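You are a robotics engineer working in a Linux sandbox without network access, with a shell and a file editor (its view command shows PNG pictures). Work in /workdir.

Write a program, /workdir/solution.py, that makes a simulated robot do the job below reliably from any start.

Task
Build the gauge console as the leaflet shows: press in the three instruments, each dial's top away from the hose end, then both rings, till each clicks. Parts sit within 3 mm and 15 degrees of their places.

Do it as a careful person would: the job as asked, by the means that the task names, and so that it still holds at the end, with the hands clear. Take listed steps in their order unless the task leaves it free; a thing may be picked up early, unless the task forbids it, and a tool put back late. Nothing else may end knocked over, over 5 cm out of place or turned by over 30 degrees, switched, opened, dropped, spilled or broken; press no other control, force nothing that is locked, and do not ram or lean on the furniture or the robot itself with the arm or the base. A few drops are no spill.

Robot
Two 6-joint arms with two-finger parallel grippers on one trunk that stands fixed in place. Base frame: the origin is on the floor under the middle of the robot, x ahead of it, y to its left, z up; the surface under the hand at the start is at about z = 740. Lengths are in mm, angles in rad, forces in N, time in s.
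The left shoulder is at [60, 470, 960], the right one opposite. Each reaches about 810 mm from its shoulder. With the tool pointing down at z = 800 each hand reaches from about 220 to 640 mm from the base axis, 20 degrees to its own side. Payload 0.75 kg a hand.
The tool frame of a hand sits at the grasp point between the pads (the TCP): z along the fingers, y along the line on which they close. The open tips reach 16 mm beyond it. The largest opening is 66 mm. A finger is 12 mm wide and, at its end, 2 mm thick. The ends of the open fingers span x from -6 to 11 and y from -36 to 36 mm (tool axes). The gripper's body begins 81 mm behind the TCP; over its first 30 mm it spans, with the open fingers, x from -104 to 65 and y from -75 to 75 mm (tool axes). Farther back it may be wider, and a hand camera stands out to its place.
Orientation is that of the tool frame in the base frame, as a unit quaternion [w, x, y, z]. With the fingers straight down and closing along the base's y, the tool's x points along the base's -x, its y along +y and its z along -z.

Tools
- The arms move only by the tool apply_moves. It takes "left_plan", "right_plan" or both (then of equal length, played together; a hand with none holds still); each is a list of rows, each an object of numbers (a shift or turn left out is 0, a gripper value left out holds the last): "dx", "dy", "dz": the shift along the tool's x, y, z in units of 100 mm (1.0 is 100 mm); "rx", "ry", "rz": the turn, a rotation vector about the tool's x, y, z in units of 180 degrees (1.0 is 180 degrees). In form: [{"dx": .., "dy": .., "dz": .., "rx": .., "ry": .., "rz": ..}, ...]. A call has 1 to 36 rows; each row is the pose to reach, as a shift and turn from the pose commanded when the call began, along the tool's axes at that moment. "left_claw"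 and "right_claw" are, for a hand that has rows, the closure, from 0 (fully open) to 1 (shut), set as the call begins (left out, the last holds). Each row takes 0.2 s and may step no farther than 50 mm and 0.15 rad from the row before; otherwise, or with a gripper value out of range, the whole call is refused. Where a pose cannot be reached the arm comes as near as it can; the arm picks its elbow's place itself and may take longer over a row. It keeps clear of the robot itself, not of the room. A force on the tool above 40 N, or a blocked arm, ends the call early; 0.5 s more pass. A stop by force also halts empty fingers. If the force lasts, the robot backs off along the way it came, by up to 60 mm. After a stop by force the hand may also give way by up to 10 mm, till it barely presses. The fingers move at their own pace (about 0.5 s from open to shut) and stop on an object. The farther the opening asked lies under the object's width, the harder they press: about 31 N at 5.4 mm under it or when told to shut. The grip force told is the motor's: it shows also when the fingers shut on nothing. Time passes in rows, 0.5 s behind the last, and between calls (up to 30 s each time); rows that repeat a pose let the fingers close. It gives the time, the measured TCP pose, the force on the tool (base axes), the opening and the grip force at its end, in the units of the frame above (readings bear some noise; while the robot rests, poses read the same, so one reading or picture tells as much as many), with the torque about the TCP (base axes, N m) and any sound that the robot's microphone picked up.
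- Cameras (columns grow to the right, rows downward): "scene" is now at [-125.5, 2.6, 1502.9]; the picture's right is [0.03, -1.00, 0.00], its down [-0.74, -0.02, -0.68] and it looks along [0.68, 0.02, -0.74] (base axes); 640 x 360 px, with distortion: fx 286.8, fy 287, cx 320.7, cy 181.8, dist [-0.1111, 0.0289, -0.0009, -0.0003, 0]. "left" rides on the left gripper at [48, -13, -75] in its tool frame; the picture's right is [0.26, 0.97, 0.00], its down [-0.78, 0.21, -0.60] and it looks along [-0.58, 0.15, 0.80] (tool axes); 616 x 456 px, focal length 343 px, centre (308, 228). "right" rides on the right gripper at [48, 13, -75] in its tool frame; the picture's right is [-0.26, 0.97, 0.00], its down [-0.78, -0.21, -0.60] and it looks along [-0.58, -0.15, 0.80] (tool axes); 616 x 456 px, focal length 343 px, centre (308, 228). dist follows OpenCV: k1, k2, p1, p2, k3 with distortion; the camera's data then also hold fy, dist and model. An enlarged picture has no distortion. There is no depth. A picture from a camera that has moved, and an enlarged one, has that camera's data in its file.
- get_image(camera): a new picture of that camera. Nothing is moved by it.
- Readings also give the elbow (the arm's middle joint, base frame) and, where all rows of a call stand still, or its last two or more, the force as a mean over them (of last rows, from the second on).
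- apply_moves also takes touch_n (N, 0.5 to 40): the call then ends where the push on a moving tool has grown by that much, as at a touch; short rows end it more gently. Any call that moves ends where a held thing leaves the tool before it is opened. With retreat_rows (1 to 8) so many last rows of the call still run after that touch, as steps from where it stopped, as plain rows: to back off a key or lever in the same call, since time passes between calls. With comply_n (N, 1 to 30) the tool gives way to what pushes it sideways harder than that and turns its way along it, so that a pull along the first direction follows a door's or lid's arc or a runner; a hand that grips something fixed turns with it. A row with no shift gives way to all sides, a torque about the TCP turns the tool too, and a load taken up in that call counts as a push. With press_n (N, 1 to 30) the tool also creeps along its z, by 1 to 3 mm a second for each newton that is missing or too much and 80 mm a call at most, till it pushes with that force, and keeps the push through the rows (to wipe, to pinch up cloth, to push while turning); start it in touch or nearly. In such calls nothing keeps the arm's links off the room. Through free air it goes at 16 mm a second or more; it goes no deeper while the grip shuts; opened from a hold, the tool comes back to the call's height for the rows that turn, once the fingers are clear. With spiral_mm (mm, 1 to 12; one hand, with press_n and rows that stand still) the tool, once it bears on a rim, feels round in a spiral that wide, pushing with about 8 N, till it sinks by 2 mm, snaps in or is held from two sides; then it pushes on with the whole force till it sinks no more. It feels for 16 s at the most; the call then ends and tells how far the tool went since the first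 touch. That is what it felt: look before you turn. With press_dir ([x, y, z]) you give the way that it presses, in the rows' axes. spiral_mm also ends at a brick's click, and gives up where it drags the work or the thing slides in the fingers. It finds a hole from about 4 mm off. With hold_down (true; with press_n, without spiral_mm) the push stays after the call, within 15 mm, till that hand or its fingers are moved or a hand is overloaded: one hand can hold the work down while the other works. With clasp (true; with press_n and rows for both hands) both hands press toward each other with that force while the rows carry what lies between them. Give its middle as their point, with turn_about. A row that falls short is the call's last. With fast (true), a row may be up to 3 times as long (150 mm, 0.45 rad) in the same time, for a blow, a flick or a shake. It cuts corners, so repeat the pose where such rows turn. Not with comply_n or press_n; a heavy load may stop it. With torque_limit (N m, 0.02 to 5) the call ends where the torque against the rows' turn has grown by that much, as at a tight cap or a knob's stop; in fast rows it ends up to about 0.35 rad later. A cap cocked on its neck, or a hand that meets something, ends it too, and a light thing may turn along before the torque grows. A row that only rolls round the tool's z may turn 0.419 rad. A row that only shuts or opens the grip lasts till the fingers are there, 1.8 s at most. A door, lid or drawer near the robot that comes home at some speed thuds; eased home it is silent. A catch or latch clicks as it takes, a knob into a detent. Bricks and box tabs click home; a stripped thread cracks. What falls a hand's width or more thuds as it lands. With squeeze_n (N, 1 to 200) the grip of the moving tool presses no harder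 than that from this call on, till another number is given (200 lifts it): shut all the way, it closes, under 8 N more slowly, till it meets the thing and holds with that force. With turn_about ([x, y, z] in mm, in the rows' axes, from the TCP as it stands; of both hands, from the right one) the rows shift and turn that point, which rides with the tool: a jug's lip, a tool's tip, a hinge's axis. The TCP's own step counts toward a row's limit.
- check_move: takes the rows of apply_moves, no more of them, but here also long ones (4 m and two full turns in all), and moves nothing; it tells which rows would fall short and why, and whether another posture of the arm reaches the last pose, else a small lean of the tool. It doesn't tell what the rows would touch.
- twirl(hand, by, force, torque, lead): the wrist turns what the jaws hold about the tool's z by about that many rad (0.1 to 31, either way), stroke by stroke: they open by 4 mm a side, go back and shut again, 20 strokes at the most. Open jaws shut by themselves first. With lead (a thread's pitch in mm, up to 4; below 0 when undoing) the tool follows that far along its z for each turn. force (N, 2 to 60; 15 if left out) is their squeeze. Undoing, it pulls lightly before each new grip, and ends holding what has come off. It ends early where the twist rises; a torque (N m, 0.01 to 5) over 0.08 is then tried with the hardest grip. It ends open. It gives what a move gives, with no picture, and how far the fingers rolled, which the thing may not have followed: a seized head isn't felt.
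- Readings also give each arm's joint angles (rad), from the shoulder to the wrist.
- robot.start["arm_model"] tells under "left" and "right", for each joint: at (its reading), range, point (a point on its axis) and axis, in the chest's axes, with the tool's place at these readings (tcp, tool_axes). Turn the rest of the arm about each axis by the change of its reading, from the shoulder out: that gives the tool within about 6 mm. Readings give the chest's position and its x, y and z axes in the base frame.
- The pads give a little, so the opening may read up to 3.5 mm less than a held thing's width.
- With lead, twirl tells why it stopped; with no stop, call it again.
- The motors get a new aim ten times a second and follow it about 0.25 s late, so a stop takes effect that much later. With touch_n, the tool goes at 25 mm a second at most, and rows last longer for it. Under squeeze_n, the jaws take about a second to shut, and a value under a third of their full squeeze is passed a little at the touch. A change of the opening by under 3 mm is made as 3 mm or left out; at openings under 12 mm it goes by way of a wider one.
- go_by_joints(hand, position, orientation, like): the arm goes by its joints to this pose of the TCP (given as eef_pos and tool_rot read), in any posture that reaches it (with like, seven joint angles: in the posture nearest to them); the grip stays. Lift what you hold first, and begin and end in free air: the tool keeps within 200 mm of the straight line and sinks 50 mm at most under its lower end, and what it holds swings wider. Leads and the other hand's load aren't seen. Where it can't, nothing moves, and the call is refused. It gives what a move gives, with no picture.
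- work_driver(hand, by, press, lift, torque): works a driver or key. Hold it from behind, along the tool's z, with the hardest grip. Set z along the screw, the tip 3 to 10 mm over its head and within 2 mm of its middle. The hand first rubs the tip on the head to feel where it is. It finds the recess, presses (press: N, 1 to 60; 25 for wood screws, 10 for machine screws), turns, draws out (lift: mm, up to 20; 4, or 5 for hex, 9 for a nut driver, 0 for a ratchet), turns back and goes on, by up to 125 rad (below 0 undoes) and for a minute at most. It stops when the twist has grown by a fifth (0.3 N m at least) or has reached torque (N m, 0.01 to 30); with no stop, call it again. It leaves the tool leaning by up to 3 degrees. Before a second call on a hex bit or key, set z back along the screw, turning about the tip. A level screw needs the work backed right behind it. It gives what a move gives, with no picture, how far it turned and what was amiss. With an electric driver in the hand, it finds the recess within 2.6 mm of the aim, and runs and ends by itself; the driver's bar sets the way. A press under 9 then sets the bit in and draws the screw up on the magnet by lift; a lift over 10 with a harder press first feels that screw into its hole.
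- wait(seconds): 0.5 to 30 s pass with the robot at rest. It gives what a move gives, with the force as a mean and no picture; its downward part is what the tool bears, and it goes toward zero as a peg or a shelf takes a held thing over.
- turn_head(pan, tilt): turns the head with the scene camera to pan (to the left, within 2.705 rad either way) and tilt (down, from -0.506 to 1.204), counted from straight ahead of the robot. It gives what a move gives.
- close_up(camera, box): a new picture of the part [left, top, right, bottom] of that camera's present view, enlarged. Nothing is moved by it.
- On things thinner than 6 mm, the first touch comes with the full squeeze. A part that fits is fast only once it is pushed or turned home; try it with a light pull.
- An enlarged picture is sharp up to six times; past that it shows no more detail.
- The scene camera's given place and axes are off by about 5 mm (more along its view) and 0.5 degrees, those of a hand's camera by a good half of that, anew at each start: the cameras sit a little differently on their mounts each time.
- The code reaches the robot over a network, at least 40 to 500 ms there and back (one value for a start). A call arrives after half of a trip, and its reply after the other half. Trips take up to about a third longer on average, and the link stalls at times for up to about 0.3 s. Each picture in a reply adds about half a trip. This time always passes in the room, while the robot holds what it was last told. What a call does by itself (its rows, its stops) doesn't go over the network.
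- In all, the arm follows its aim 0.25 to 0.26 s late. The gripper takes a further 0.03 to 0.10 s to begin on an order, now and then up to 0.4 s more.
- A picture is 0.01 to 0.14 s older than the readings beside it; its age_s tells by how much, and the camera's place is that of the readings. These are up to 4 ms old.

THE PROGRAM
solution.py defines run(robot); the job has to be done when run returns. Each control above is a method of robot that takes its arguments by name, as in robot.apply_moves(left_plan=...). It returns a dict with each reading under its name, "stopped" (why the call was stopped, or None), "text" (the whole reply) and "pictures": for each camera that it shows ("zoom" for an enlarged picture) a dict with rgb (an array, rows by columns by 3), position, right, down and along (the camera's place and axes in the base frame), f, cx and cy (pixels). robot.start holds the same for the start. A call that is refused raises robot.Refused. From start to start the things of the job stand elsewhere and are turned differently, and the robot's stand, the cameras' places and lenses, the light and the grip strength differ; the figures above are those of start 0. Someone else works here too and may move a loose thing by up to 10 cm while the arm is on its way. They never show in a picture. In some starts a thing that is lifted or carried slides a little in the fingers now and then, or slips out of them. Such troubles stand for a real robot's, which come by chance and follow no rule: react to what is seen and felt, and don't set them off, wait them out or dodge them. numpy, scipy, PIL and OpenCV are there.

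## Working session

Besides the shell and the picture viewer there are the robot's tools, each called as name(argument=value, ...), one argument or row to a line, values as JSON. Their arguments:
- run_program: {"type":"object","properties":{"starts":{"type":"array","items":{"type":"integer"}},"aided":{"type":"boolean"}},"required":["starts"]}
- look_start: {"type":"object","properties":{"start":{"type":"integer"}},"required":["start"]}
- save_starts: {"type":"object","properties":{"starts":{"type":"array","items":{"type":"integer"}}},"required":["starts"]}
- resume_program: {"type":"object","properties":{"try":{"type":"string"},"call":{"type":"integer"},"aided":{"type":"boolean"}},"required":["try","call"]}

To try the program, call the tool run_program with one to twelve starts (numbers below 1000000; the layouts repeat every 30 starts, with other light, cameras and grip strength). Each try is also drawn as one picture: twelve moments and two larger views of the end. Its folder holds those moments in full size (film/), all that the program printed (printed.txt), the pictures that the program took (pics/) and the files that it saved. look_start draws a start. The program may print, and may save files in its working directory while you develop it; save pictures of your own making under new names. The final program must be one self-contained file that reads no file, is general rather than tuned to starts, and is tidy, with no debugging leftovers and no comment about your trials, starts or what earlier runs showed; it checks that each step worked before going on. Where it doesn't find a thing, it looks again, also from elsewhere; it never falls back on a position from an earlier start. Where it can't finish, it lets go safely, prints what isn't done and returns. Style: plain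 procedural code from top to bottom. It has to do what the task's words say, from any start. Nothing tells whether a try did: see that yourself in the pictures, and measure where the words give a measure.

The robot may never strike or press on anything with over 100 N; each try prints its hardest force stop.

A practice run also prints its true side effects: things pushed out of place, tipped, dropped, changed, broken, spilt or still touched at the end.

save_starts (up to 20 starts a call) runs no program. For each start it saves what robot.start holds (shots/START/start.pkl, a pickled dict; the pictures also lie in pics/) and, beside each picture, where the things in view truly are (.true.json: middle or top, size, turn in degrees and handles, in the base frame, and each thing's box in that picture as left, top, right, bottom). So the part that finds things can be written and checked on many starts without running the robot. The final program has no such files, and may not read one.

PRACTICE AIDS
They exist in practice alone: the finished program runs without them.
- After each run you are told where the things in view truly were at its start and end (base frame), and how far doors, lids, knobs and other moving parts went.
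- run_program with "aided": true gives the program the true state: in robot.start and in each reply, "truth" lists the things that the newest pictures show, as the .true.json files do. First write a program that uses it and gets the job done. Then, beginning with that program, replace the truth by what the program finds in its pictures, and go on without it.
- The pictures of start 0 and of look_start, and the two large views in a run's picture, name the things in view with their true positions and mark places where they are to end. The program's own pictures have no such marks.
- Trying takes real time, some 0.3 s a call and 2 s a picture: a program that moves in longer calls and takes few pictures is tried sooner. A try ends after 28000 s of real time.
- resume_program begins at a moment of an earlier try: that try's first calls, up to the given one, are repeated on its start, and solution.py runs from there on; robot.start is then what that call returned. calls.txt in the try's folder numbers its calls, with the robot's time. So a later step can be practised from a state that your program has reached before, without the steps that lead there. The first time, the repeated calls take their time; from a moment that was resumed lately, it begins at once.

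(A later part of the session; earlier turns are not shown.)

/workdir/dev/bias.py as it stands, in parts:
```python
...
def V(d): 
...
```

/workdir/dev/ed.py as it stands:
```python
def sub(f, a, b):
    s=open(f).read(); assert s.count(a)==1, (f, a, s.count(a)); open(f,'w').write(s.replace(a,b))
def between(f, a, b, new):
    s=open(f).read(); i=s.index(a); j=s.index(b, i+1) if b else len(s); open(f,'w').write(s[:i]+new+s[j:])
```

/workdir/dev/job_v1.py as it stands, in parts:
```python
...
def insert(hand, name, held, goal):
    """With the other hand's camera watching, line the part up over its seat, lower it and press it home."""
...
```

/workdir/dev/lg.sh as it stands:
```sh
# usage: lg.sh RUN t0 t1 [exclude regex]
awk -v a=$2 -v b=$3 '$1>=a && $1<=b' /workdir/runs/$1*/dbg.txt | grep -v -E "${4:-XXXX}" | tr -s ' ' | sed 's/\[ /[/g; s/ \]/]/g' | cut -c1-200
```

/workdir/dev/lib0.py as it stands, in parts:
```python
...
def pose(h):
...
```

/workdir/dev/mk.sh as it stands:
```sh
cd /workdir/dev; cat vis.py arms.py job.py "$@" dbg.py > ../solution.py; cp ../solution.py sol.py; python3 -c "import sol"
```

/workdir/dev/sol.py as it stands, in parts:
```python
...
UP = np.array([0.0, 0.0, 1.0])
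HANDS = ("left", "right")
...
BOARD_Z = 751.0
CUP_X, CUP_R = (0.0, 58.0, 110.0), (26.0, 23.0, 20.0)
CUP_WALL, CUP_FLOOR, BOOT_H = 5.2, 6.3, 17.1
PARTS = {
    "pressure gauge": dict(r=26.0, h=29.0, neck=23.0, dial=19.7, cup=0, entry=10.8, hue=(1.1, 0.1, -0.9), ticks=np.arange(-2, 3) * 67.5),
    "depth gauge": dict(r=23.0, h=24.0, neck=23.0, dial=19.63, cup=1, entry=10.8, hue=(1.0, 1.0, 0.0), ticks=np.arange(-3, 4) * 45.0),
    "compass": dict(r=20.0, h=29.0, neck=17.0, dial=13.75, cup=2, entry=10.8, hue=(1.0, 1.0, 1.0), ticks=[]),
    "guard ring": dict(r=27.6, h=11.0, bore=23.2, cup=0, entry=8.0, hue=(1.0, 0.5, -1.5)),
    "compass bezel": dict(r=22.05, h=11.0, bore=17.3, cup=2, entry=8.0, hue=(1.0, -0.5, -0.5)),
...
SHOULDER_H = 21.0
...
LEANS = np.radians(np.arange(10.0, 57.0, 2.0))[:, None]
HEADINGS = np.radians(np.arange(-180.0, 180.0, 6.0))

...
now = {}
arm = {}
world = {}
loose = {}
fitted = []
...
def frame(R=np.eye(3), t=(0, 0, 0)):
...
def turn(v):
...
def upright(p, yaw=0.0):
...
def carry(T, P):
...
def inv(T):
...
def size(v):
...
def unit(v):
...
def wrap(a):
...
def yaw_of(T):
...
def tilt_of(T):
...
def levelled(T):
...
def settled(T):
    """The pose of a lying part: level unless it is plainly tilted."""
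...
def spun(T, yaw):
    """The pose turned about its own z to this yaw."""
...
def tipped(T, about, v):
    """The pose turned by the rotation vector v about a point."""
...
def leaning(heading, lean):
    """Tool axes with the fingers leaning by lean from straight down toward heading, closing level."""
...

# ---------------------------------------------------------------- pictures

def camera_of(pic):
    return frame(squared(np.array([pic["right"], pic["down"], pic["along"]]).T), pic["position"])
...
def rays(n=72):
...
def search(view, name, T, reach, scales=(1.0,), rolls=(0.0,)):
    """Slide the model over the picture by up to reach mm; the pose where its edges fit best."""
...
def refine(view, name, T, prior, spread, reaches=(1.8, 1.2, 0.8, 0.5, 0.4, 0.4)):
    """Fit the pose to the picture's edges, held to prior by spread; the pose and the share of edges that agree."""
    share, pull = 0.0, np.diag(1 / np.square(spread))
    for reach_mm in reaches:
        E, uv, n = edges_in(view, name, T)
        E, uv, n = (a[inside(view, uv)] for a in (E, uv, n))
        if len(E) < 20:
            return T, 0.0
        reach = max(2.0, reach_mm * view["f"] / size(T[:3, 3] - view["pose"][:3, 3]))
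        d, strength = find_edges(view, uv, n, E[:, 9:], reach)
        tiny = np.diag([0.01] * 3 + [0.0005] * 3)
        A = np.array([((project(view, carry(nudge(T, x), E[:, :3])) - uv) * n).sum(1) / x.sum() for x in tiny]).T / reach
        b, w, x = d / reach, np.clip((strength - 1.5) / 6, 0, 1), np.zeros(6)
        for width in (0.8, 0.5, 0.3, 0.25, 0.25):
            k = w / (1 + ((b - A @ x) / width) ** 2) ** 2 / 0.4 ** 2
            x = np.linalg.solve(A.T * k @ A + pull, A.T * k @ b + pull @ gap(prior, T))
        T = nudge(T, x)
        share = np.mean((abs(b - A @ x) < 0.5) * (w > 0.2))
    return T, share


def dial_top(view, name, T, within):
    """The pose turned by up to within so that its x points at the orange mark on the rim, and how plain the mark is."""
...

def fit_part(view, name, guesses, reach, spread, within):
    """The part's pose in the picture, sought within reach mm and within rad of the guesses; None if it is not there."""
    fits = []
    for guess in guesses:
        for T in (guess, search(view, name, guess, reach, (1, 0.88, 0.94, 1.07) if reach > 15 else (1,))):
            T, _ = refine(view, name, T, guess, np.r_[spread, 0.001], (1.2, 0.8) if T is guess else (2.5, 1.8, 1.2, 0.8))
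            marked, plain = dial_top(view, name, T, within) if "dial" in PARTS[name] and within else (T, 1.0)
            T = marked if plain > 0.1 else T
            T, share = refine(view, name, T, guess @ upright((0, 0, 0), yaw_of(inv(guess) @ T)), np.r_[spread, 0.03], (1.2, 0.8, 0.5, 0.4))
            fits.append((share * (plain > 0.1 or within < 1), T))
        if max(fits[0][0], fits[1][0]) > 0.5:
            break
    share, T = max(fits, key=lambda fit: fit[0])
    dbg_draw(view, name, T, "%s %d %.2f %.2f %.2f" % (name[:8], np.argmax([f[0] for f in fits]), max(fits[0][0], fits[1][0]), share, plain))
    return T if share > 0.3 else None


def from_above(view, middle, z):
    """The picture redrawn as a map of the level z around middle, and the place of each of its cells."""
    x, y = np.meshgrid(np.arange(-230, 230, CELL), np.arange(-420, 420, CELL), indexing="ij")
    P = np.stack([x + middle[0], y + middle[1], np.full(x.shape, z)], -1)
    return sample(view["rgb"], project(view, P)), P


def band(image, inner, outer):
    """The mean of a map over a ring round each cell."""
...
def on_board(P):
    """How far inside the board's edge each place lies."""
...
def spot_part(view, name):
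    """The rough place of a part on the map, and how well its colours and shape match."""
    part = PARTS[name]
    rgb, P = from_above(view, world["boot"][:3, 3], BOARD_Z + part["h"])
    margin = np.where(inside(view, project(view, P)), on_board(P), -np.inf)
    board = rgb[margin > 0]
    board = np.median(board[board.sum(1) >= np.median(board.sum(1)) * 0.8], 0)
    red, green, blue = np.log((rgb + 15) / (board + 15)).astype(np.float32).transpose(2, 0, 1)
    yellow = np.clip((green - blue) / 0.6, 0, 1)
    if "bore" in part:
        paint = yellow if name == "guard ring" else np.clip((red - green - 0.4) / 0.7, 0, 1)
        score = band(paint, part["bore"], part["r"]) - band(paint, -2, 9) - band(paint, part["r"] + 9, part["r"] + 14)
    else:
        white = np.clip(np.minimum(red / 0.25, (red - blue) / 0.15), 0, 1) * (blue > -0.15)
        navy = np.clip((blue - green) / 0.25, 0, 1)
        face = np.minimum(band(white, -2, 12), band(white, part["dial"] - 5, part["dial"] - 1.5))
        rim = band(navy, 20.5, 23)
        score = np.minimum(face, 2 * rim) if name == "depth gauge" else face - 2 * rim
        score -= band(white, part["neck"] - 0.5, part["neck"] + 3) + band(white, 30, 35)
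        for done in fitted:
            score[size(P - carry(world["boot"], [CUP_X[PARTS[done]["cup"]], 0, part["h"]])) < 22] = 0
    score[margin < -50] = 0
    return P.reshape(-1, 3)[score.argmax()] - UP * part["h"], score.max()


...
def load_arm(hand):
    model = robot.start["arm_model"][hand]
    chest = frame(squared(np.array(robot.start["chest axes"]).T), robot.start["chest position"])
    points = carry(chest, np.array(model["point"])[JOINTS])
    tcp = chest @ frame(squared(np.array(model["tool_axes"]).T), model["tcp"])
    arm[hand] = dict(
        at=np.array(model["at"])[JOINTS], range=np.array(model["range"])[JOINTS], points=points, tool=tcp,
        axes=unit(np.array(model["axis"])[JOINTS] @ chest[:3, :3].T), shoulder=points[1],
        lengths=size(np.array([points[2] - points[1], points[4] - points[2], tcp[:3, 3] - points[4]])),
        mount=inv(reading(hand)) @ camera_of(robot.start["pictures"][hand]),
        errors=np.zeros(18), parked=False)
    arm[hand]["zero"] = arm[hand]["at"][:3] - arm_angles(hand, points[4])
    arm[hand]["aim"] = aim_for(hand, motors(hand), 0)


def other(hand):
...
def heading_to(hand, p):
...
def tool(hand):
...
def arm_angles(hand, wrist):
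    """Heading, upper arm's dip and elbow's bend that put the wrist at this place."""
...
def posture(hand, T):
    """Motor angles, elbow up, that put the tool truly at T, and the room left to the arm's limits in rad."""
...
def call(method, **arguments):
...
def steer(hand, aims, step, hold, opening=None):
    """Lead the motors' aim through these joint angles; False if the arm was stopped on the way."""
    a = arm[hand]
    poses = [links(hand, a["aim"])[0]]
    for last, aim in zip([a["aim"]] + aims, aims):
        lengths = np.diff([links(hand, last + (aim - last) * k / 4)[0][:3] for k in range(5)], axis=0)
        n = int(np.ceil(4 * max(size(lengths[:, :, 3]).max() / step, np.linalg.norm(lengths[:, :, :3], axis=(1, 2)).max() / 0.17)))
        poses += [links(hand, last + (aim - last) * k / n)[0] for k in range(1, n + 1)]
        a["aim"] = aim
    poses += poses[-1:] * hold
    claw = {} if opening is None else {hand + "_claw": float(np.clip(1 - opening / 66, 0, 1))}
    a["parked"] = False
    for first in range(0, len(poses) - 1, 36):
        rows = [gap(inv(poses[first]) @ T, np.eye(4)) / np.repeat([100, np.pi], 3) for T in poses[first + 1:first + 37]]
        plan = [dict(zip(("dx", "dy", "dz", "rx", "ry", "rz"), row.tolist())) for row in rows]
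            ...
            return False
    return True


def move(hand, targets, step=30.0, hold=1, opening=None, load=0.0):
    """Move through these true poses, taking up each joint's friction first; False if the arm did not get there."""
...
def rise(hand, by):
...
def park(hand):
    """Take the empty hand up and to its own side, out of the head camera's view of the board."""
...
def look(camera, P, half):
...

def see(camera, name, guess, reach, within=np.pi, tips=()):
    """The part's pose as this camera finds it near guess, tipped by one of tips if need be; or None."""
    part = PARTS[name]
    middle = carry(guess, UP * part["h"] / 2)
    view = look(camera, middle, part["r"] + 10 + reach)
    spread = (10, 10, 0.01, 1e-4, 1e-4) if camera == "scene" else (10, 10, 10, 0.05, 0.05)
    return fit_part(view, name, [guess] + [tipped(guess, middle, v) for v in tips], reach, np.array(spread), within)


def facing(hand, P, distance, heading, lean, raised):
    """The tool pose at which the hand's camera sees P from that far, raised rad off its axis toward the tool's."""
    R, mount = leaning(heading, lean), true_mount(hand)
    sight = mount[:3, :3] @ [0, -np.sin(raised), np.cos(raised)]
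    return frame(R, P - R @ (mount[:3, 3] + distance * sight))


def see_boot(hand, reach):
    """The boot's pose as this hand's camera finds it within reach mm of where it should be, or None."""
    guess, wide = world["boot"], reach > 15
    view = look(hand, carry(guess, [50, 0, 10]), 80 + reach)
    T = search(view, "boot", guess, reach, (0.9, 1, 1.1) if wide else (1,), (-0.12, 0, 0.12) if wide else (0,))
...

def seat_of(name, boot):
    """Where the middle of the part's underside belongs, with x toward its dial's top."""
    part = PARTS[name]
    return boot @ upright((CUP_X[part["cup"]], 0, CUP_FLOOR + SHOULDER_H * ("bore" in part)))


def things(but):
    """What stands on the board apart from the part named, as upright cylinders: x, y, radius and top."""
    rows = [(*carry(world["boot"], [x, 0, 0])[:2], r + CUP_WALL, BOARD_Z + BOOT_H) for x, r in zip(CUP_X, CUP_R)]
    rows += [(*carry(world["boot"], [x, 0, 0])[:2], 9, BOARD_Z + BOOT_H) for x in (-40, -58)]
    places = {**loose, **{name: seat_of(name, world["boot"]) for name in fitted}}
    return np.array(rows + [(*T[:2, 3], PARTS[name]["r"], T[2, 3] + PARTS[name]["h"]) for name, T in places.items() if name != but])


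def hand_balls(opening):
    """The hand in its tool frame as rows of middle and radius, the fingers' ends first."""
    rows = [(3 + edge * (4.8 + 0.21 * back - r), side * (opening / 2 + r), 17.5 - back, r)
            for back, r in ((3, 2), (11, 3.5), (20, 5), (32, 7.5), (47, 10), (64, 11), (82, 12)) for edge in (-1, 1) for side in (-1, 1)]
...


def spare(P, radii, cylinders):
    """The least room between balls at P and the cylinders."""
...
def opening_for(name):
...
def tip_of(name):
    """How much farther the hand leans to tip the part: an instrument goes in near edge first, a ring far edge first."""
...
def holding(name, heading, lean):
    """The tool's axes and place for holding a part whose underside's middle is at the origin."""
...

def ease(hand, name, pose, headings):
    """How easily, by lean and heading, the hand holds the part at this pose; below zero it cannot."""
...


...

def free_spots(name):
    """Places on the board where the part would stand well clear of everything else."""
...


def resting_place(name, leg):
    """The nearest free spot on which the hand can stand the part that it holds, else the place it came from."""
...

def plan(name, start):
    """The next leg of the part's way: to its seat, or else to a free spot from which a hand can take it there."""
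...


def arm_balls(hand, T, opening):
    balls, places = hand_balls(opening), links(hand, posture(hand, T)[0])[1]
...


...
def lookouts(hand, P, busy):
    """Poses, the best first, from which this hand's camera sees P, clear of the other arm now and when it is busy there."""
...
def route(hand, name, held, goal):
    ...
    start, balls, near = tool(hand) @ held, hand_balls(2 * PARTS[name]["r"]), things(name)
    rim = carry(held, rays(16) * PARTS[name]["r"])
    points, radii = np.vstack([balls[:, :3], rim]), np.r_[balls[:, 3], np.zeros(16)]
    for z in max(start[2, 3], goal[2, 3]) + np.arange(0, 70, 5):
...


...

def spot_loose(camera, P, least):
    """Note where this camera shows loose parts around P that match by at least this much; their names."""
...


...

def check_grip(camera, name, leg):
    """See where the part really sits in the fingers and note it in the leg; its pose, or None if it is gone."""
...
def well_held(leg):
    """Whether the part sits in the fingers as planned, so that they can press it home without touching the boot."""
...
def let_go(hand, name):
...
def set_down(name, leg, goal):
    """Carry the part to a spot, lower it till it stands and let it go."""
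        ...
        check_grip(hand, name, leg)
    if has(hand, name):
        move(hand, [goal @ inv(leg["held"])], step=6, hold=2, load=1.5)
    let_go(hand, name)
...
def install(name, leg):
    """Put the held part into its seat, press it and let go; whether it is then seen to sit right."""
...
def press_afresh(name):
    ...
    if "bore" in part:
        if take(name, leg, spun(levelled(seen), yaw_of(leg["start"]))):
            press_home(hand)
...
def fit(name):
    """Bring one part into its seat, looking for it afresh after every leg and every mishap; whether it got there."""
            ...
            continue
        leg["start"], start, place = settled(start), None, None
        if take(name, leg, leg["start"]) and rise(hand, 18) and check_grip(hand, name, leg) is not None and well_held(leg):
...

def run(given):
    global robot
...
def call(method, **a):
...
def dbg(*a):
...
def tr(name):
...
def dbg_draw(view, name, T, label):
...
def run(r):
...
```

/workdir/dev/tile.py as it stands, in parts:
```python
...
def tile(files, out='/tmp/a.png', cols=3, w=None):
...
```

```bash
cd /workdir/dev; sh lg.sh 024_start35 208 245 "mv " | cut -c1-170; python3 - <<'E'
import pickle
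L=pickle.load(open('../runs/024_start35/log.pkl','rb'))['log']
for m,a,r in L:
    if 220<r.get('time',0)<236 and 'right_gripper_width' in r: print(r['time'],m,r['right_gripper_width'],r['right_finger_force'],a.get('right_claw'))
E
sh lg.sh 024_start34 168 215 "mv " | cut -c1-170
```

```text
 208.6 spots scene [('compass', [553, -171], 0.8), ('guard rin', [582, 228], 0.95), ('compass b', [598, -91], 0.92)]
 208.6 PLAN compass right stage ease 17.1 lean 10 [554.81 -170.83 751.] [497.53 -93.77 751.] 29 -36
 216.9 hover [2.55 0.07 -0.57 -0.13 -0.08 1.24] T[565 -175 765] -60 0
 219.9 part [557.28 -170.8 750.79] yaw 30 tilt 0.1 off [0.35 -1.87 18.99] T[565 -175 765] -60 0
 222.3 part [557.28 -171.13 750.71] yaw 30 tilt 0.2 off [0.43 -1.75 -0.51] T[565 -175 765] -60 0
 224.4 width 38.50 33.10
 230.1 spots scene [('compass', [747, 96], 0.47), ('guard rin', [582, 228], 0.95), ('compass b', [598, -91], 0.93)]
 233.3 spots left [('compass', [747, 95], 0.57), ('guard rin', [580, 228], 0.98), ('compass b', [597, -85], 0.78)]
 233.3 found left None T[374 -343 919] -111 5
 242.9 ! apply_moves None [] {'heard': 'thud'}
 242.9 spots right [('compass', [747, 98], 0.27), ('guard rin', [577, 216], 0.49), ('compass b', [598, -93], 0.49)]
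 242.9 found right [754.77 96.92 763.69 -40.39 -18.05 -15.39] T[379 -338 754] -17 180
222.3 apply_moves 58.0 0.0 None
224.4 apply_moves 38.5 33.1 1.0
225.8 apply_moves 39.8 0.9 None
226.9 apply_moves 38.5 32.6 None
228.0 apply_moves 38.5 32.8 None
230.1 go_by_joints 38.2 33.0 None
233.3 apply_moves 38.2 33.1 None
 173.9 DROP depth gauge 40.55 T[570 -41 774] -169 90
 178.0 spots scene [('depth gau', [571, -177], 0.05), ('compass', [563, -178], 0.8), ('guard rin', [590, 222], 0.95), ('compass b', [607, -97], 0.95)]
 181.2 spots right [('depth gau', [572, -181], 0.18), ('compass', [566, -175], 0.66), ('guard rin', [587, 215], 0.49), ('compass b', [608, -97], 0.37)]
 185.7 spots left [('depth gau', [541, 0], 0.18), ('compass', [691, 108], 0.48), ('guard rin', [586, 222], 0.78), ('compass b', [610, -96], 0.23)]
 185.7 found left [523.98 20.13 763.41 0.02 -0.02 -1.29] T[570 -41 774] -169 90
 185.7 PLAN depth gauge left home ease 14.3 lean 34 [523.98 20.13 763.41] [584.29 17.84 757.3] -1 -0
 189.8 hover [0.84 -1.34 -0.18 -0.24 0.03 -0.01] T[570 -41 774] -169 90
 192.7 part [525.16 18.63 762.31] yaw -1 tilt 0.2 off [-8.57 5.87 16.94] T[570 -41 774] -169 90
 195.3 part [524.95 18.91 762.14] yaw -1 tilt 0.3 off [-0.04 0.31 1.49] T[570 -41 774] -169 90
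 197.4 width 51.00 32.50
 199.2 ! apply_moves None [] {'heard': 'pop'}
 200.7 ! go_by_joints stopped (left hand): the held thing left the tool; the commanded pose is now the measured one [] {'stopped (left hand)': 'the held thing left the to
 203.1 spots scene [('depth gau', [571, -178], 0.06), ('compass', [565, -177], 0.79), ('guard rin', [590, 222], 0.96), ('compass b', [607, -97], 0.94)]
 206.3 spots right [('depth gau', [574, -181], 0.2), ('compass', [568, -175], 0.66), ('guard rin', [587, 215], 0.48), ('compass b', [608, -97], 0.36)]
 210.9 spots left [('depth gau', [512, 123], 0.11), ('compass', [754, 80], 0.33), ('guard rin', [589, 222], 0.97), ('compass b', [608, -96], 0.23)]
 215.0 spots right [('depth gau', [575, -172], 0.05), ('compass', [565, -177], 0.84), ('guard rin', [596, -57], 0.06), ('compass b', [605, -99], 0.87)]
```

```bash
cd /workdir/dev; cat > slips.py <<'E'
import pickle,glob,re,sys,numpy as np
n=0
for f in sorted(glob.glob('../runs/%s/log.pkl'%sys.argv[1])):
    L=pickle.load(open(f,'rb'))['log']; n+=1
    for h in ('left','right'):
        held=None
        for i,(m,a,r) in enumerate(L):
            if h+'_gripper_width' not in r: continue
            w,F,p=r[h+'_gripper_width'],r[h+'_finger_force'],np.array(r[h+'_eef_pos'])
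            if a.get(h+'_claw')==1.0 and w>30: held=(r['time'],p,w)
            elif a.get(h+'_claw') is not None: held=None
            elif held and (w<held[2]-4 or 'left the tool' in str(r.get('stopped')) and h in str(r.get('stopped'))):
                print(f[8:-8],h,'w%.0f'%held[2],'from',held[1].round(),'at',p.round(),'dist %.0f'%np.linalg.norm(p-held[1]),'after %.0fs'%(r['time']-held[0])); held=None
print(n,'runs')
E
python3 slips.py '0[12][0-9]*' | grep -v "^01[0-5]"
```

```text
018_start10 left w51 from [529. 143. 782.] at [522.  30. 814.] dist 118 after 10s
018_start10 right w44 from [506. -86. 786.] at [539. -23. 832.] dist 85 after 10s
018_start8 left w53 from [613. 199. 774.] at [603. 109. 820.] dist 102 after 21s
019_start10 left w51 from [530. 143. 783.] at [530. 144. 806.] dist 23 after 2s
019_start13 right w38 from [ 566. -168.  782.] at [490. -88. 796.] dist 111 after 7s
020_start15 left w51 from [529. 137. 785.] at [530. 136. 808.] dist 23 after 2s
021_start8 right w44 from [504. -93. 783.] at [514. -75. 833.] dist 54 after 9s
022_start22 left w38 from [466. -34. 777.] at [465. -33. 795.] dist 18 after 2s
022_start22 left w51 from [532. 143. 783.] at [532. 142. 806.] dist 23 after 2s
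022_start22 right w44 from [512. -95. 791.] at [524. -72. 830.] dist 47 after 3s
023_start29 right w44 from [ 515. -103.  782.] at [494. -84. 796.] dist 31 after 6s
024_start34 left w51 from [523.  23. 793.] at [524.  24. 833.] dist 40 after 2s
024_start35 right w44 from [502. -92. 779.] at [537. -34. 830.] dist 85 after 10s
57 runs
```

```bash
cd /workdir/dev; cat > side.py <<'E'
import pickle,glob,numpy as np,cv2
from tile import tile
def sides():
    for s,n in ((30,'depth gauge'),(32,'pressure gauge'),(33,'compass'),(34,'depth gauge')):
        P=pickle.load(open(f'../runs/024_start{s}/log.pkl','rb'))
        D=[d for d in P['drawn'] if d['label']=='survey' and d['truth'][n].get('tilt')==90]
        yield s,P,n,D[:3]
if __name__=='__main__':
    ims=[]
    for s,P,n,D in sides():
        for d in D: ims.append((255*(d['rgb']/255.)**.8).astype(np.uint8))
    tile(ims,cols=3,w=440)
E
python3 side.py
```

```text
(no output)
```

View /tmp/a.png

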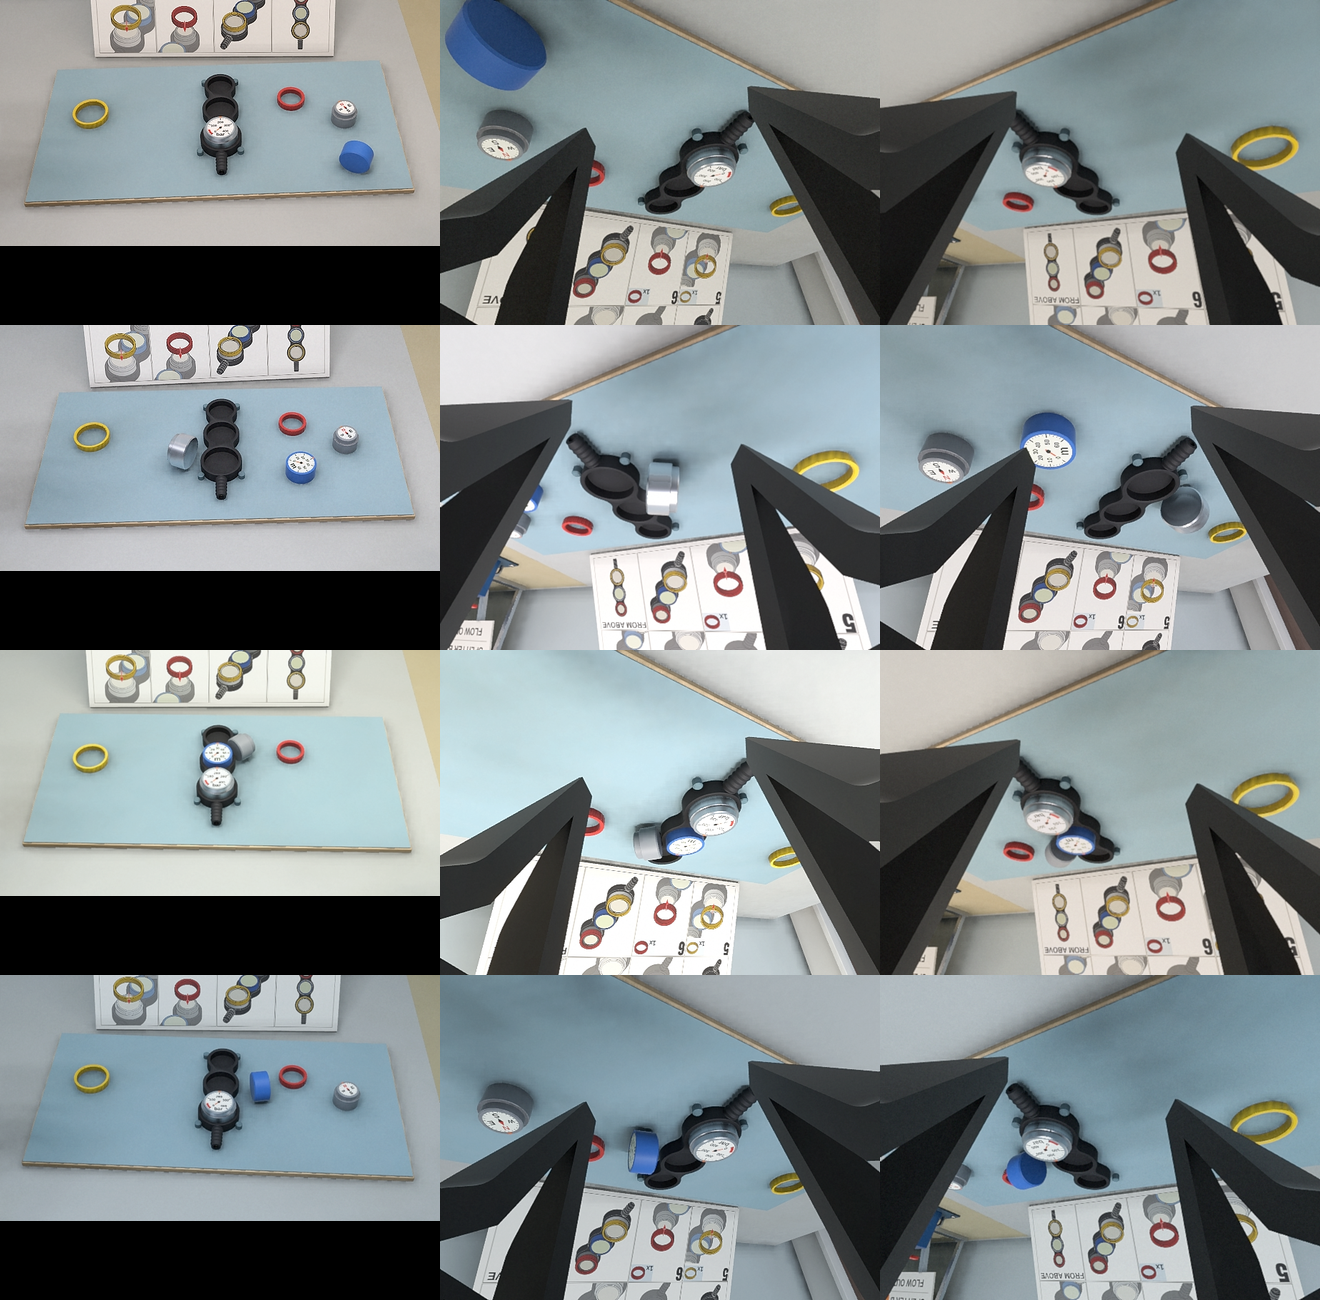

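```bash
cd /workdir/dev; python3 - <<'E'
from ed import *
# vision
sub('vis.py','''    share, pull = 0.0, np.diag(1 / np.square(spread))
''','''    share, pull = 0.0, np.diag(1 / np.square(spread))
    pull[3:, 3:] = prior[:3, :3] @ pull[3:, 3:] @ prior[:3, :3].T
''')
between('vis.py','def fit_part(','def from_above(','''def fit_part(view, name, guesses, reach, spread, within):
    """The part's best pose in the picture within reach mm and within rad of the guesses, and the share of edges that agree."""
    part, fits = PARTS[name], []
    others = [middle_of(each, T) for each, T in whereabouts().items() if each != name and "dial" in part and "dial" in PARTS[each]]
    for guess in guesses:
        for T in (guess, search(view, name, guess, reach, (1, 0.88, 0.94, 1.07) if reach > 15 else (1,))):
            T, _ = refine(view, name, T, guess, np.r_[spread, 0.001], (1.2, 0.8) if T is guess else (2.5, 1.8, 1.2, 0.8))
            dial_shows = "dial" in part and unit(view["pose"][:3, 3] - T[:3, 3]) @ T[:3, 2] > 0.35
            marked, plain = dial_top(view, name, T, within) if dial_shows and within else (T, 1.0)
            T = marked if plain > 0.1 else T
            T, share = refine(view, name, T, guess @ upright((0, 0, 0), yaw_of(inv(guess) @ T)), np.r_[spread, 0.03], (1.2, 0.8, 0.5, 0.4))
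            fits.append((T, share * (plain > 0.1 or within < 1) * all(size(middle_of(name, T) - P) > 22 for P in others)))
        if max(fits[0][1], fits[1][1]) > 0.5:
            break
    dbg_draw(view, name, max(fits, key=lambda fit: fit[1])[0], "%s %d %.2f %.2f %.2f" % (name[:8], np.argmax([f[1] for f in fits]), max(fits[0][1], fits[1][1]), max(f[1] for f in fits), plain))
    return max(fits, key=lambda fit: fit[1])


''')
sub('vis.py','score[margin < -50] = 0','score[margin < -25] = 0')
open('vis.py','a').write('''def spot_change(view, name):
    """The place where the board looks most unlike the last picture in which the part stood on it."""
    earlier, stood = world["before"]
    (old, P), (new, _) = (from_above(each, world["boot"][:3, 3], BOARD_Z + 15) for each in (earlier, view))
    change = np.log((new + 15) / (old + 15))
    change = np.clip(size(change - np.median(change, (0, 1))) / 0.3, 0, 1).astype(np.float32) * (on_board(P) > -50)
    for each, T in [*stood.items(), *(pair for pair in loose.items() if pair[0] != name)]:
        change[size((P - T[:3, 3])[..., :2]) < PARTS[each]["r"] + 12] = 0
    return P.reshape(-1, 3)[band(change, -2, PARTS[name]["r"]).argmax()] - 15 * UP


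''')
sub('vis.py','''

# ---------------------------------------------------------------- pictures''','''

def seat_of(name, boot):
    """Where the middle of the part's underside belongs, with x toward its dial's top."""
    part = PARTS[name]
    return boot @ upright((CUP_X[part["cup"]], 0, CUP_FLOOR + SHOULDER_H * ("bore" in part)))


def middle_of(name, T):
    return carry(T, UP * PARTS[name]["h"] / 2)


def whereabouts():
    return {**loose, **{name: seat_of(name, world["boot"]) for name in fitted}}


# ---------------------------------------------------------------- pictures''')
sub('vis.py','''HEADINGS = np''','''ANY_LEANS = np.radians(np.arange(-135.0, 136.0, 5.0))[:, None]
HEADINGS = np''')
between('arms.py','def see(camera','def facing(','''def see(camera, name, guess, reach, within=np.pi, tips=()):
    """The part's pose as this camera finds it near guess, tipped by one of tips if need be; or None."""
    middle = middle_of(name, guess)
    view = look(camera, middle, PARTS[name]["r"] + 10 + reach)
    spread = (10, 10, 0.01, 1e-4, 1e-4) if camera == "scene" else (10, 10, 10, 0.05, 0.05)
    T, share = fit_part(view, name, [guess] + [tipped(guess, middle, v) for v in tips], reach, spread, within)
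    return T if share > 0.3 else None


def see_anyhow(hand, name, P):
    """The part's pose near P however it lies, and the share of its edges that this hand's camera shows."""
    T, view = upright(P), look(hand, P + 18 * UP, 65)
    rounds = [(np.vstack([0.35 * rays(6), 0.7 * rays(12), 1.15 * rays(12), 1.57 * rays(18)]), 25)] + [(0.12 * rays(4), 16)] * 2
    for tips, reach in rounds:
        guesses = [T] + [tipped(T, middle_of(name, T), T[:3, :3] @ v) for v in tips]
        T, share = fit_part(view, name, guesses, reach, (10, 10, 10, 0.05, 0.05), np.pi)
    return T, share


''')
# planning
between('job.py','def seat_of(','def things(','')
between('job.py','    places = {**loose','def hand_balls','''    rows += [(*middle_of(name, T)[:2], PARTS[name]["r"], T[2, 3] + PARTS[name]["h"]) for name, T in whereabouts().items() if name != but]
    return np.array(rows)


''')
between('job.py','def ease(','def free_spots(','''def ease(hand, name, pose, headings, leans):
    """How easily, by lean and heading, the hand holds the part at this pose; below zero it cannot."""
    a, foot, tilt = arm[hand], pose[:3, 3], (pose @ inv(levelled(pose)))[:3, :3]
    R, tcp = holding(name, headings, leans)
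    R, tcp, tipped_R = tilt @ R, foot + tcp @ tilt.T, tilt @ leaning(headings, leans + tip_of(name))
    wrist = tcp - R[..., 2] * a["lengths"][2] - a["errors"][9:12]
    _, dip, bend = np.moveaxis(arm_angles(hand, wrist), -1, 0)
    _, tipped_dip, tipped_bend = np.moveaxis(arm_angles(hand, wrist + (R - tipped_R)[..., 2] * (a["lengths"][2] + 12) + 6 * UP), -1, 0)
    under = -unit((wrist - a["shoulder"]) * [1, 1, 0]) * np.sin(dip + bend)[..., None] - UP * np.cos(dip + bend)[..., None]
    askew = np.arccos(np.clip(R[..., 1] @ unit(np.cross(UP, foot - a["shoulder"])), -1, 1))
    lowest = a["range"][1, 1] - a["zero"][1] + a["errors"][1]
    room = np.min([(lowest - dip - 0.02) * 100, (lowest - tipped_dip) * 200, (np.minimum(bend, tipped_bend) - 0.25) * 30, (2.4 - bend) * 30,
                   (np.minimum((under * R[..., 2]).sum(-1) - a["errors"][4] - 0.14, 0.2 - R[..., 2, 2] - 0.7)) * 70, (2.2 - askew) * 20], 0)
    able, balls, near = room > 0, hand_balls(opening_for(name)), things(name)
    P = tcp[able][:, None] + balls[:, :3] @ R[able].transpose(0, 2, 1)
    own = (size(near[:, :2] - foot[:2]) < 8) & (tilt_of(pose) < 0.05)
    above = P[..., 2] - balls[:, 3] - min(BOARD_Z, foot[2])
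    room[able] = np.min([room[able], 2 * spare(P, balls[:, 3], near[~own]), 2 * above[:, 12:].min(-1), 8 * above.min(-1)], 0)
    return np.where(room > 0, np.minimum(room, 9) + 8 * (1 - np.arccos(np.clip(-R[..., 2, 2], -1, 1))) + 2.2 - askew, -1.0)


def best_leg(hand, name, start, goal, any_turn, leans):
    """The easiest way for one hand to take the part from start to goal, or to goal turned anyhow: its ease, the grip, both poses."""
    swing = 0.0 if any_turn else yaw_of(goal) - yaw_of(start)
    put = ease(hand, name, goal, HEADINGS + swing, leans)
    take = ease(hand, name, start, HEADINGS, leans) if put.max() > 0 else put
    placed = put.max(1, keepdims=True) if any_turn else put
    both = np.where(np.minimum(take, placed) > 0, 0.9 * np.minimum(take, placed) + 0.05 * (take + placed), -1.0)
    row, column = np.unravel_index(both.argmax(), both.shape)
    if any_turn:
        goal = spun(goal, yaw_of(start) + HEADINGS[put[row].argmax()] - HEADINGS[column])
    held = inv(frame(*holding(name, HEADINGS[column] - yaw_of(start), leans[row, 0])))
    return dict(ease=both.max(), hand=hand, planned=held, held=held, start=start, goal=goal, home=False)


def easiest_leg(name, start, goal, any_turn, leans=LEANS):
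    return max((best_leg(hand, name, start, goal, any_turn, leans) for hand in HANDS), key=lambda leg: leg["ease"])


''')
between('job.py','def plan(','def arm_balls(','''def righting(name, start):
    """A leg that takes a fallen part to a free spot near a shoulder and leaves it as upright as the hand can; or None."""
    best, spots = (-np.inf, None), free_spots(name)
    for hand in HANDS:
        for spot in spots[np.argsort(size(spots - arm[hand]["shoulder"]) + 0.3 * size(spots - start[:3, 3]))][:24:3]:
            axis = unit(np.cross(UP, spot - arm[hand]["shoulder"]))
            for tilt in (0.0, -0.3, 0.3, -0.6, 0.6, -np.pi / 2):
                goal = frame(turn(axis * tilt), spot + UP * PARTS[name]["r"] * abs(np.sin(tilt)))
                leg = best_leg(hand, name, start, goal, True, ANY_LEANS)
                if leg["ease"] > 0 and leg["ease"] - 10 * tilt ** 2 > best[0]:
                    best = (leg["ease"] - 10 * tilt ** 2, leg)
    return best[1]


def plan(name, start):
    """The next leg of the part's way: to its seat, or else to a free spot from which a hand can take it there."""
    ring, seat = "bore" in PARTS[name], seat_of(name, world["boot"])
    if tilt_of(start) > 0.1:
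        return righting(name, start)
    direct = dict(easiest_leg(name, start, seat, ring), home=True)
    if direct["ease"] > 9:
        return direct
    spots = free_spots(name)
    best = (direct["ease"] + 1 if direct["ease"] > 0 else -np.inf, direct)
    for spot in spots[np.argsort(size(spots - start[:3, 3]) + size(spots - seat[:3, 3]))][:70]:
        onward = easiest_leg(name, upright(spot), seat, True)
        if onward["ease"] < max(best[0], 0):
            continue
        swing = wrap(yaw_of(seat) - yaw_of(onward["goal"]) - yaw_of(start))
        for share in (1.0,) if ring else (1.0, 0.5):
            leg = easiest_leg(name, start, upright(spot, yaw_of(start) + share * swing), ring)
            score = min(leg["ease"], onward["ease"]) - size(spot - start[:3, 3]) / 150 - 30 * (1 - share)
            if leg["ease"] > 0 and score > best[0]:
                best = (score, leg)
    return best[1] if best[1]["ease"] > 0 else righting(name, start)


''')
sub('job.py','''    rim = carry(held, rays(16) * PARTS[name]["r"])
    points, radii = np.vstack([balls[:, :3], rim]), np.r_[balls[:, 3], np.zeros(16)]''','''    rims = carry(held, np.vstack([rays(16) * PARTS[name]["r"] + UP * z for z in (0, PARTS[name]["h"])]))
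    points, radii = np.vstack([balls[:, :3], rims]), np.r_[balls[:, 3], np.zeros(32)]''')
between('job.py','def spot_loose(','def check_grip(','''def spot_loose(view):
    """Note where the view plainly shows loose parts; the names of those."""
    shown, spots = {}, {name: spot_part(view, name) for name in PARTS if name not in fitted}
    dbg("spots", [(n[:9], p[:2].round().astype(int).tolist(), round(float(m), 2)) for n, (p, m) in spots.items()])
    dbg_draw(view, None, None, "survey")
    for name in sorted(spots, key=lambda each: -spots[each][1]):
        place, match = spots[name]
        if match > 0.45 and all(size(place - T[:3, 3]) > 25 for T in shown.values()):
            shown[name] = upright(place)
    loose.update(shown)
    return list(shown)


def whole_board():
    return look("scene", np.r_[world["board"].mean(0), BOARD_Z], 190)


def hunt(name, places):
    """Look closely at these places with each hand's camera for the part, however it lies; its pose, or None."""
    best = (None, 0.4)
    for P in places:
        for hand in sorted(HANDS, key=lambda each: size(P - arm[each]["shoulder"])):
            park(other(hand))
            poses = lookouts(hand, P + 18 * UP, arm_balls(other(hand), tool(other(hand)), 66))
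            if poses and move(hand, poses[:1], step=40, hold=2, opening=66):
                best = max(best, see_anyhow(hand, name, P), key=lambda fit: fit[1])
                dbg("found", hand, None if best[0] is None else "%s %.2f tilt %.0f" % (middle_of(name, best[0]), best[1], np.degrees(tilt_of(best[0]))), P, tr(name))
                if best[1] > 0.7:
                    return best[0]
    return best[0]


def survey(name):
    """Look for the part with the head camera and, unless it plainly stands free, with the hands' cameras; its pose, or None."""
    for hand in HANDS:
        park(hand)
    view = whole_board()
    shown = name in spot_loose(view)
    if shown and spare(loose[name][None, :3, 3], PARTS[name]["r"], things(name)) > 3:
        T = see("scene", name, loose[name], 3)
        if T is not None:
            world["before"] = (view, dict(loose))
            return T
    places = [spot_change(view, name)] if "before" in world else []
    if name in loose and all(size(P - loose[name][:3, 3]) > 15 for P in places):
        places.insert(0 if shown else 1, loose[name][:3, 3])
    T = hunt(name, places)
    for hand in HANDS:
        P = np.r_[world["board"].mean(0), BOARD_Z] + [0, arm[hand]["shoulder"][1] / 4, 0]
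        if T is None:
            park(other(hand))
            if move(hand, [facing(hand, P, 320, heading_to(hand, P), 0.3, 0.1)], step=40, opening=66):
                place, match = spot_part(look(hand, P, 190), name)
                T = hunt(name, [place]) if match > 0.2 else None
    return T


def gripping(hand):
    """Whether anything is between the shut fingers; a grip that has gone slack is given time to close."""
    for _ in range(4):
        if now[hand + "_finger_force"] > 5 or not arm[hand]["shut"]:
            break
        call("wait", seconds=0.5)
    return now[hand + "_finger_force"] > 5 and now[hand + "_gripper_width"] > 3


def has(hand, name):
    """Whether the fingers stand as wide as they do on this part."""
    part = PARTS[name]
    return gripping(hand) and 2 * part.get("neck", part["r"]) - 6 < now[hand + "_gripper_width"] < 2 * part["r"] + 3


''')
sub('arms.py','errors=np.zeros(18), parked=False)','errors=np.zeros(18), parked=False, shut=False)')
sub('arms.py','''    a["parked"] = False
    for first''','''    a["parked"], a["shut"] = False, a["shut"] if opening is None else opening == 0
    for first''')
sub('job.py','''    if has(hand, name):
        move(hand, [goal @ inv''','''    if gripping(hand):
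        move(hand, [goal @ inv''')
between('job.py','''        leg["start"], start, place = settled''','def run(','''        leg["start"], start = settled(start), None
        if not take(name, leg, leg["start"]):
            let_go(hand, name)
            continue
        firm = rise(hand, 18) and check_grip(hand, name, leg) is not None and well_held(leg)
        spot_loose(whole_board())
        if firm and leg["home"] and install(name, leg):
            fitted.append(name)
            loose.pop(name, None)
            return True
        if gripping(hand):
            free = not leg["home"] and spare(leg["goal"][None, :3, 3], PARTS[name]["r"], things(name)) > 5
            set_down(name, leg, leg["goal"] if free else resting_place(name, leg))
        else:
            rise(hand, 25)
    return False


''')
sub('job.py','take(name, leg, spun(levelled(seen), yaw_of(leg["start"])))','take(name, leg, levelled(seen))')
E
sh mk.sh e11.py; python3 t_plan2.py 023_start[14];  python3 t_plan2.py 023_start[14] t
cat > t_side.py <<'E'
import sol as S,time,pickle
from sol import *
from bias import V
from side import sides
np.set_printoptions(precision=0,suppress=True,linewidth=200)
for s,P,n,D in sides():
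    world.update(P['world']); arm.update(P['arm']); fitted[:]=D[0]['fitted']; loose.clear()
    prev=[d for d in P['drawn'] if d['label']=='survey' and d['time']<D[0]['time']][-2]
    spot_loose(V(prev)); world['before']=(V(prev),dict(loose)); spot_loose(V(D[0]))
    c=np.array(D[0]['truth'][n]['centre'])-[525,20,751]+world['boot'][:3,3]; p=spot_change(V(D[0]),n); print(s,n,p-c,end=' | ')
    for d in D[1:]:
        S.look=lambda *a: V(d); t0=time.time(); T,sh=see_anyhow('left',n,p)
        print(middle_of(n,T)-c,'%.2f tilt %.0f to %.0f'%(sh,np.degrees(tilt_of(T)),np.degrees(np.arctan2(T[1,2],T[0,2]))),'%.0fs'%(time.time()-t0),end=' ')
        if sh>.45:
            t0=time.time(); leg=plan(n,T)
            print(None if leg is None else (leg['hand'],'%.0f'%leg['ease'],leg['goal'][:3,3],'tilt %.0f'%np.degrees(tilt_of(leg['goal'])),['%.2f'%posture(leg['hand'],leg[k]@inv(leg['held']))[1] for k in ('start','goal')]),'%.0fs'%(time.time()-t0),end=' | ')
    print()
E
python3 t_side.py
```

```text
start18 Pl e16 l20 r0.15 | Dr e10 l42 r0.08 | Crs e17 l10 r0.28 | Cl e9 l52 r0.09 | Gl e16 l26 r0.17 | Brs e15 l30 r0.19 | Bl e11 l50 r0.03
start43 Pl e16 l22 r0.13 | Dr e10 l40 r0.07 | Crs e17 l10 r0.16 | Cl e6 l52 r0.05 | Gl e15 l28 r0.15 | Brs e15 l30 r0.19 | Bl e8 l54 r0.02
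start18 Pls e16 l20 r0.20 | Dls e13 l15 r0.14 | Cl e9 l50 r0.07 | Gls e15 l20 r0.18 | Gls e14 l30 r0.25 | Grs e14 l30 r0.15 | Bls e5 l40 r0.04 | c NONE
start43 Pls e16 l20 r0.14 | Dls e12 l20 r0.14 | Cl e6 l52 r0.05 | Gls e14 l30 r0.14 | Gls e14 l30 r0.22 | Grs e14 l30 r0.16 | c NONE | c NONE
30 depth gauge [ -9.  -3. -23.] | [ 1. -1.  0.] 0.90 tilt 91 to -25 10s ('right', '13', array([505., -92., 758.]), 'tilt 17', ['0.12', '0.36']) 3s | [-28.  -4. -22.] 0.39 tilt 40 to -17 6s 
32 pressure gauge [-16.  -2. -26.] | [-2.  2.  2.] 0.61 tilt 90 to 67 10s ('left', '13', array([463., 255., 759.]), 'tilt 17', ['0.16', '0.12']) 2s | [ 1.  1. -0.] 0.64 tilt 86 to 77 7s ('left', '13', array([463., 255., 759.]), 'tilt 17', ['0.14', '0.14']) 2s | 
33 compass [-15.  -5. -20.] | [-2. -2. -0.] 0.86 tilt 90 to -52 7s None 2s | [-6.  5.  2.] 0.59 tilt 91 to -43 5s None 2s | 
34 depth gauge [-16.   1. -23.] | [-3. -0.  2.] 0.75 tilt 91 to -79 7s ('right', '13', array([ 467., -220.,  758.]), 'tilt 17', ['0.15', '0.12']) 2s | [ 3. -4. -1.] 0.71 tilt 91 to -77 5s ('right', '13', array([ 467., -220.,  758.]), 'tilt 17', ['0.16', '0.12']) 2s | 
```

```bash
cd /workdir/dev; python3 - <<'E'
from ed import *
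sub('job.py','''(np.minimum((under * R[..., 2]).sum(-1) - a["errors"][4] - 0.14, 0.2 - R[..., 2, 2] - 0.7)) * 70, (2.2 - askew) * 20], 0)''','''((under * R[..., 2]).sum(-1) - a["errors"][4] - 0.14) * 70, (-R[..., 2, 2] - 0.5) * 200, (2.2 - askew) * 20], 0)''')
E
sh mk.sh e11.py
```

```text
(no output)
```

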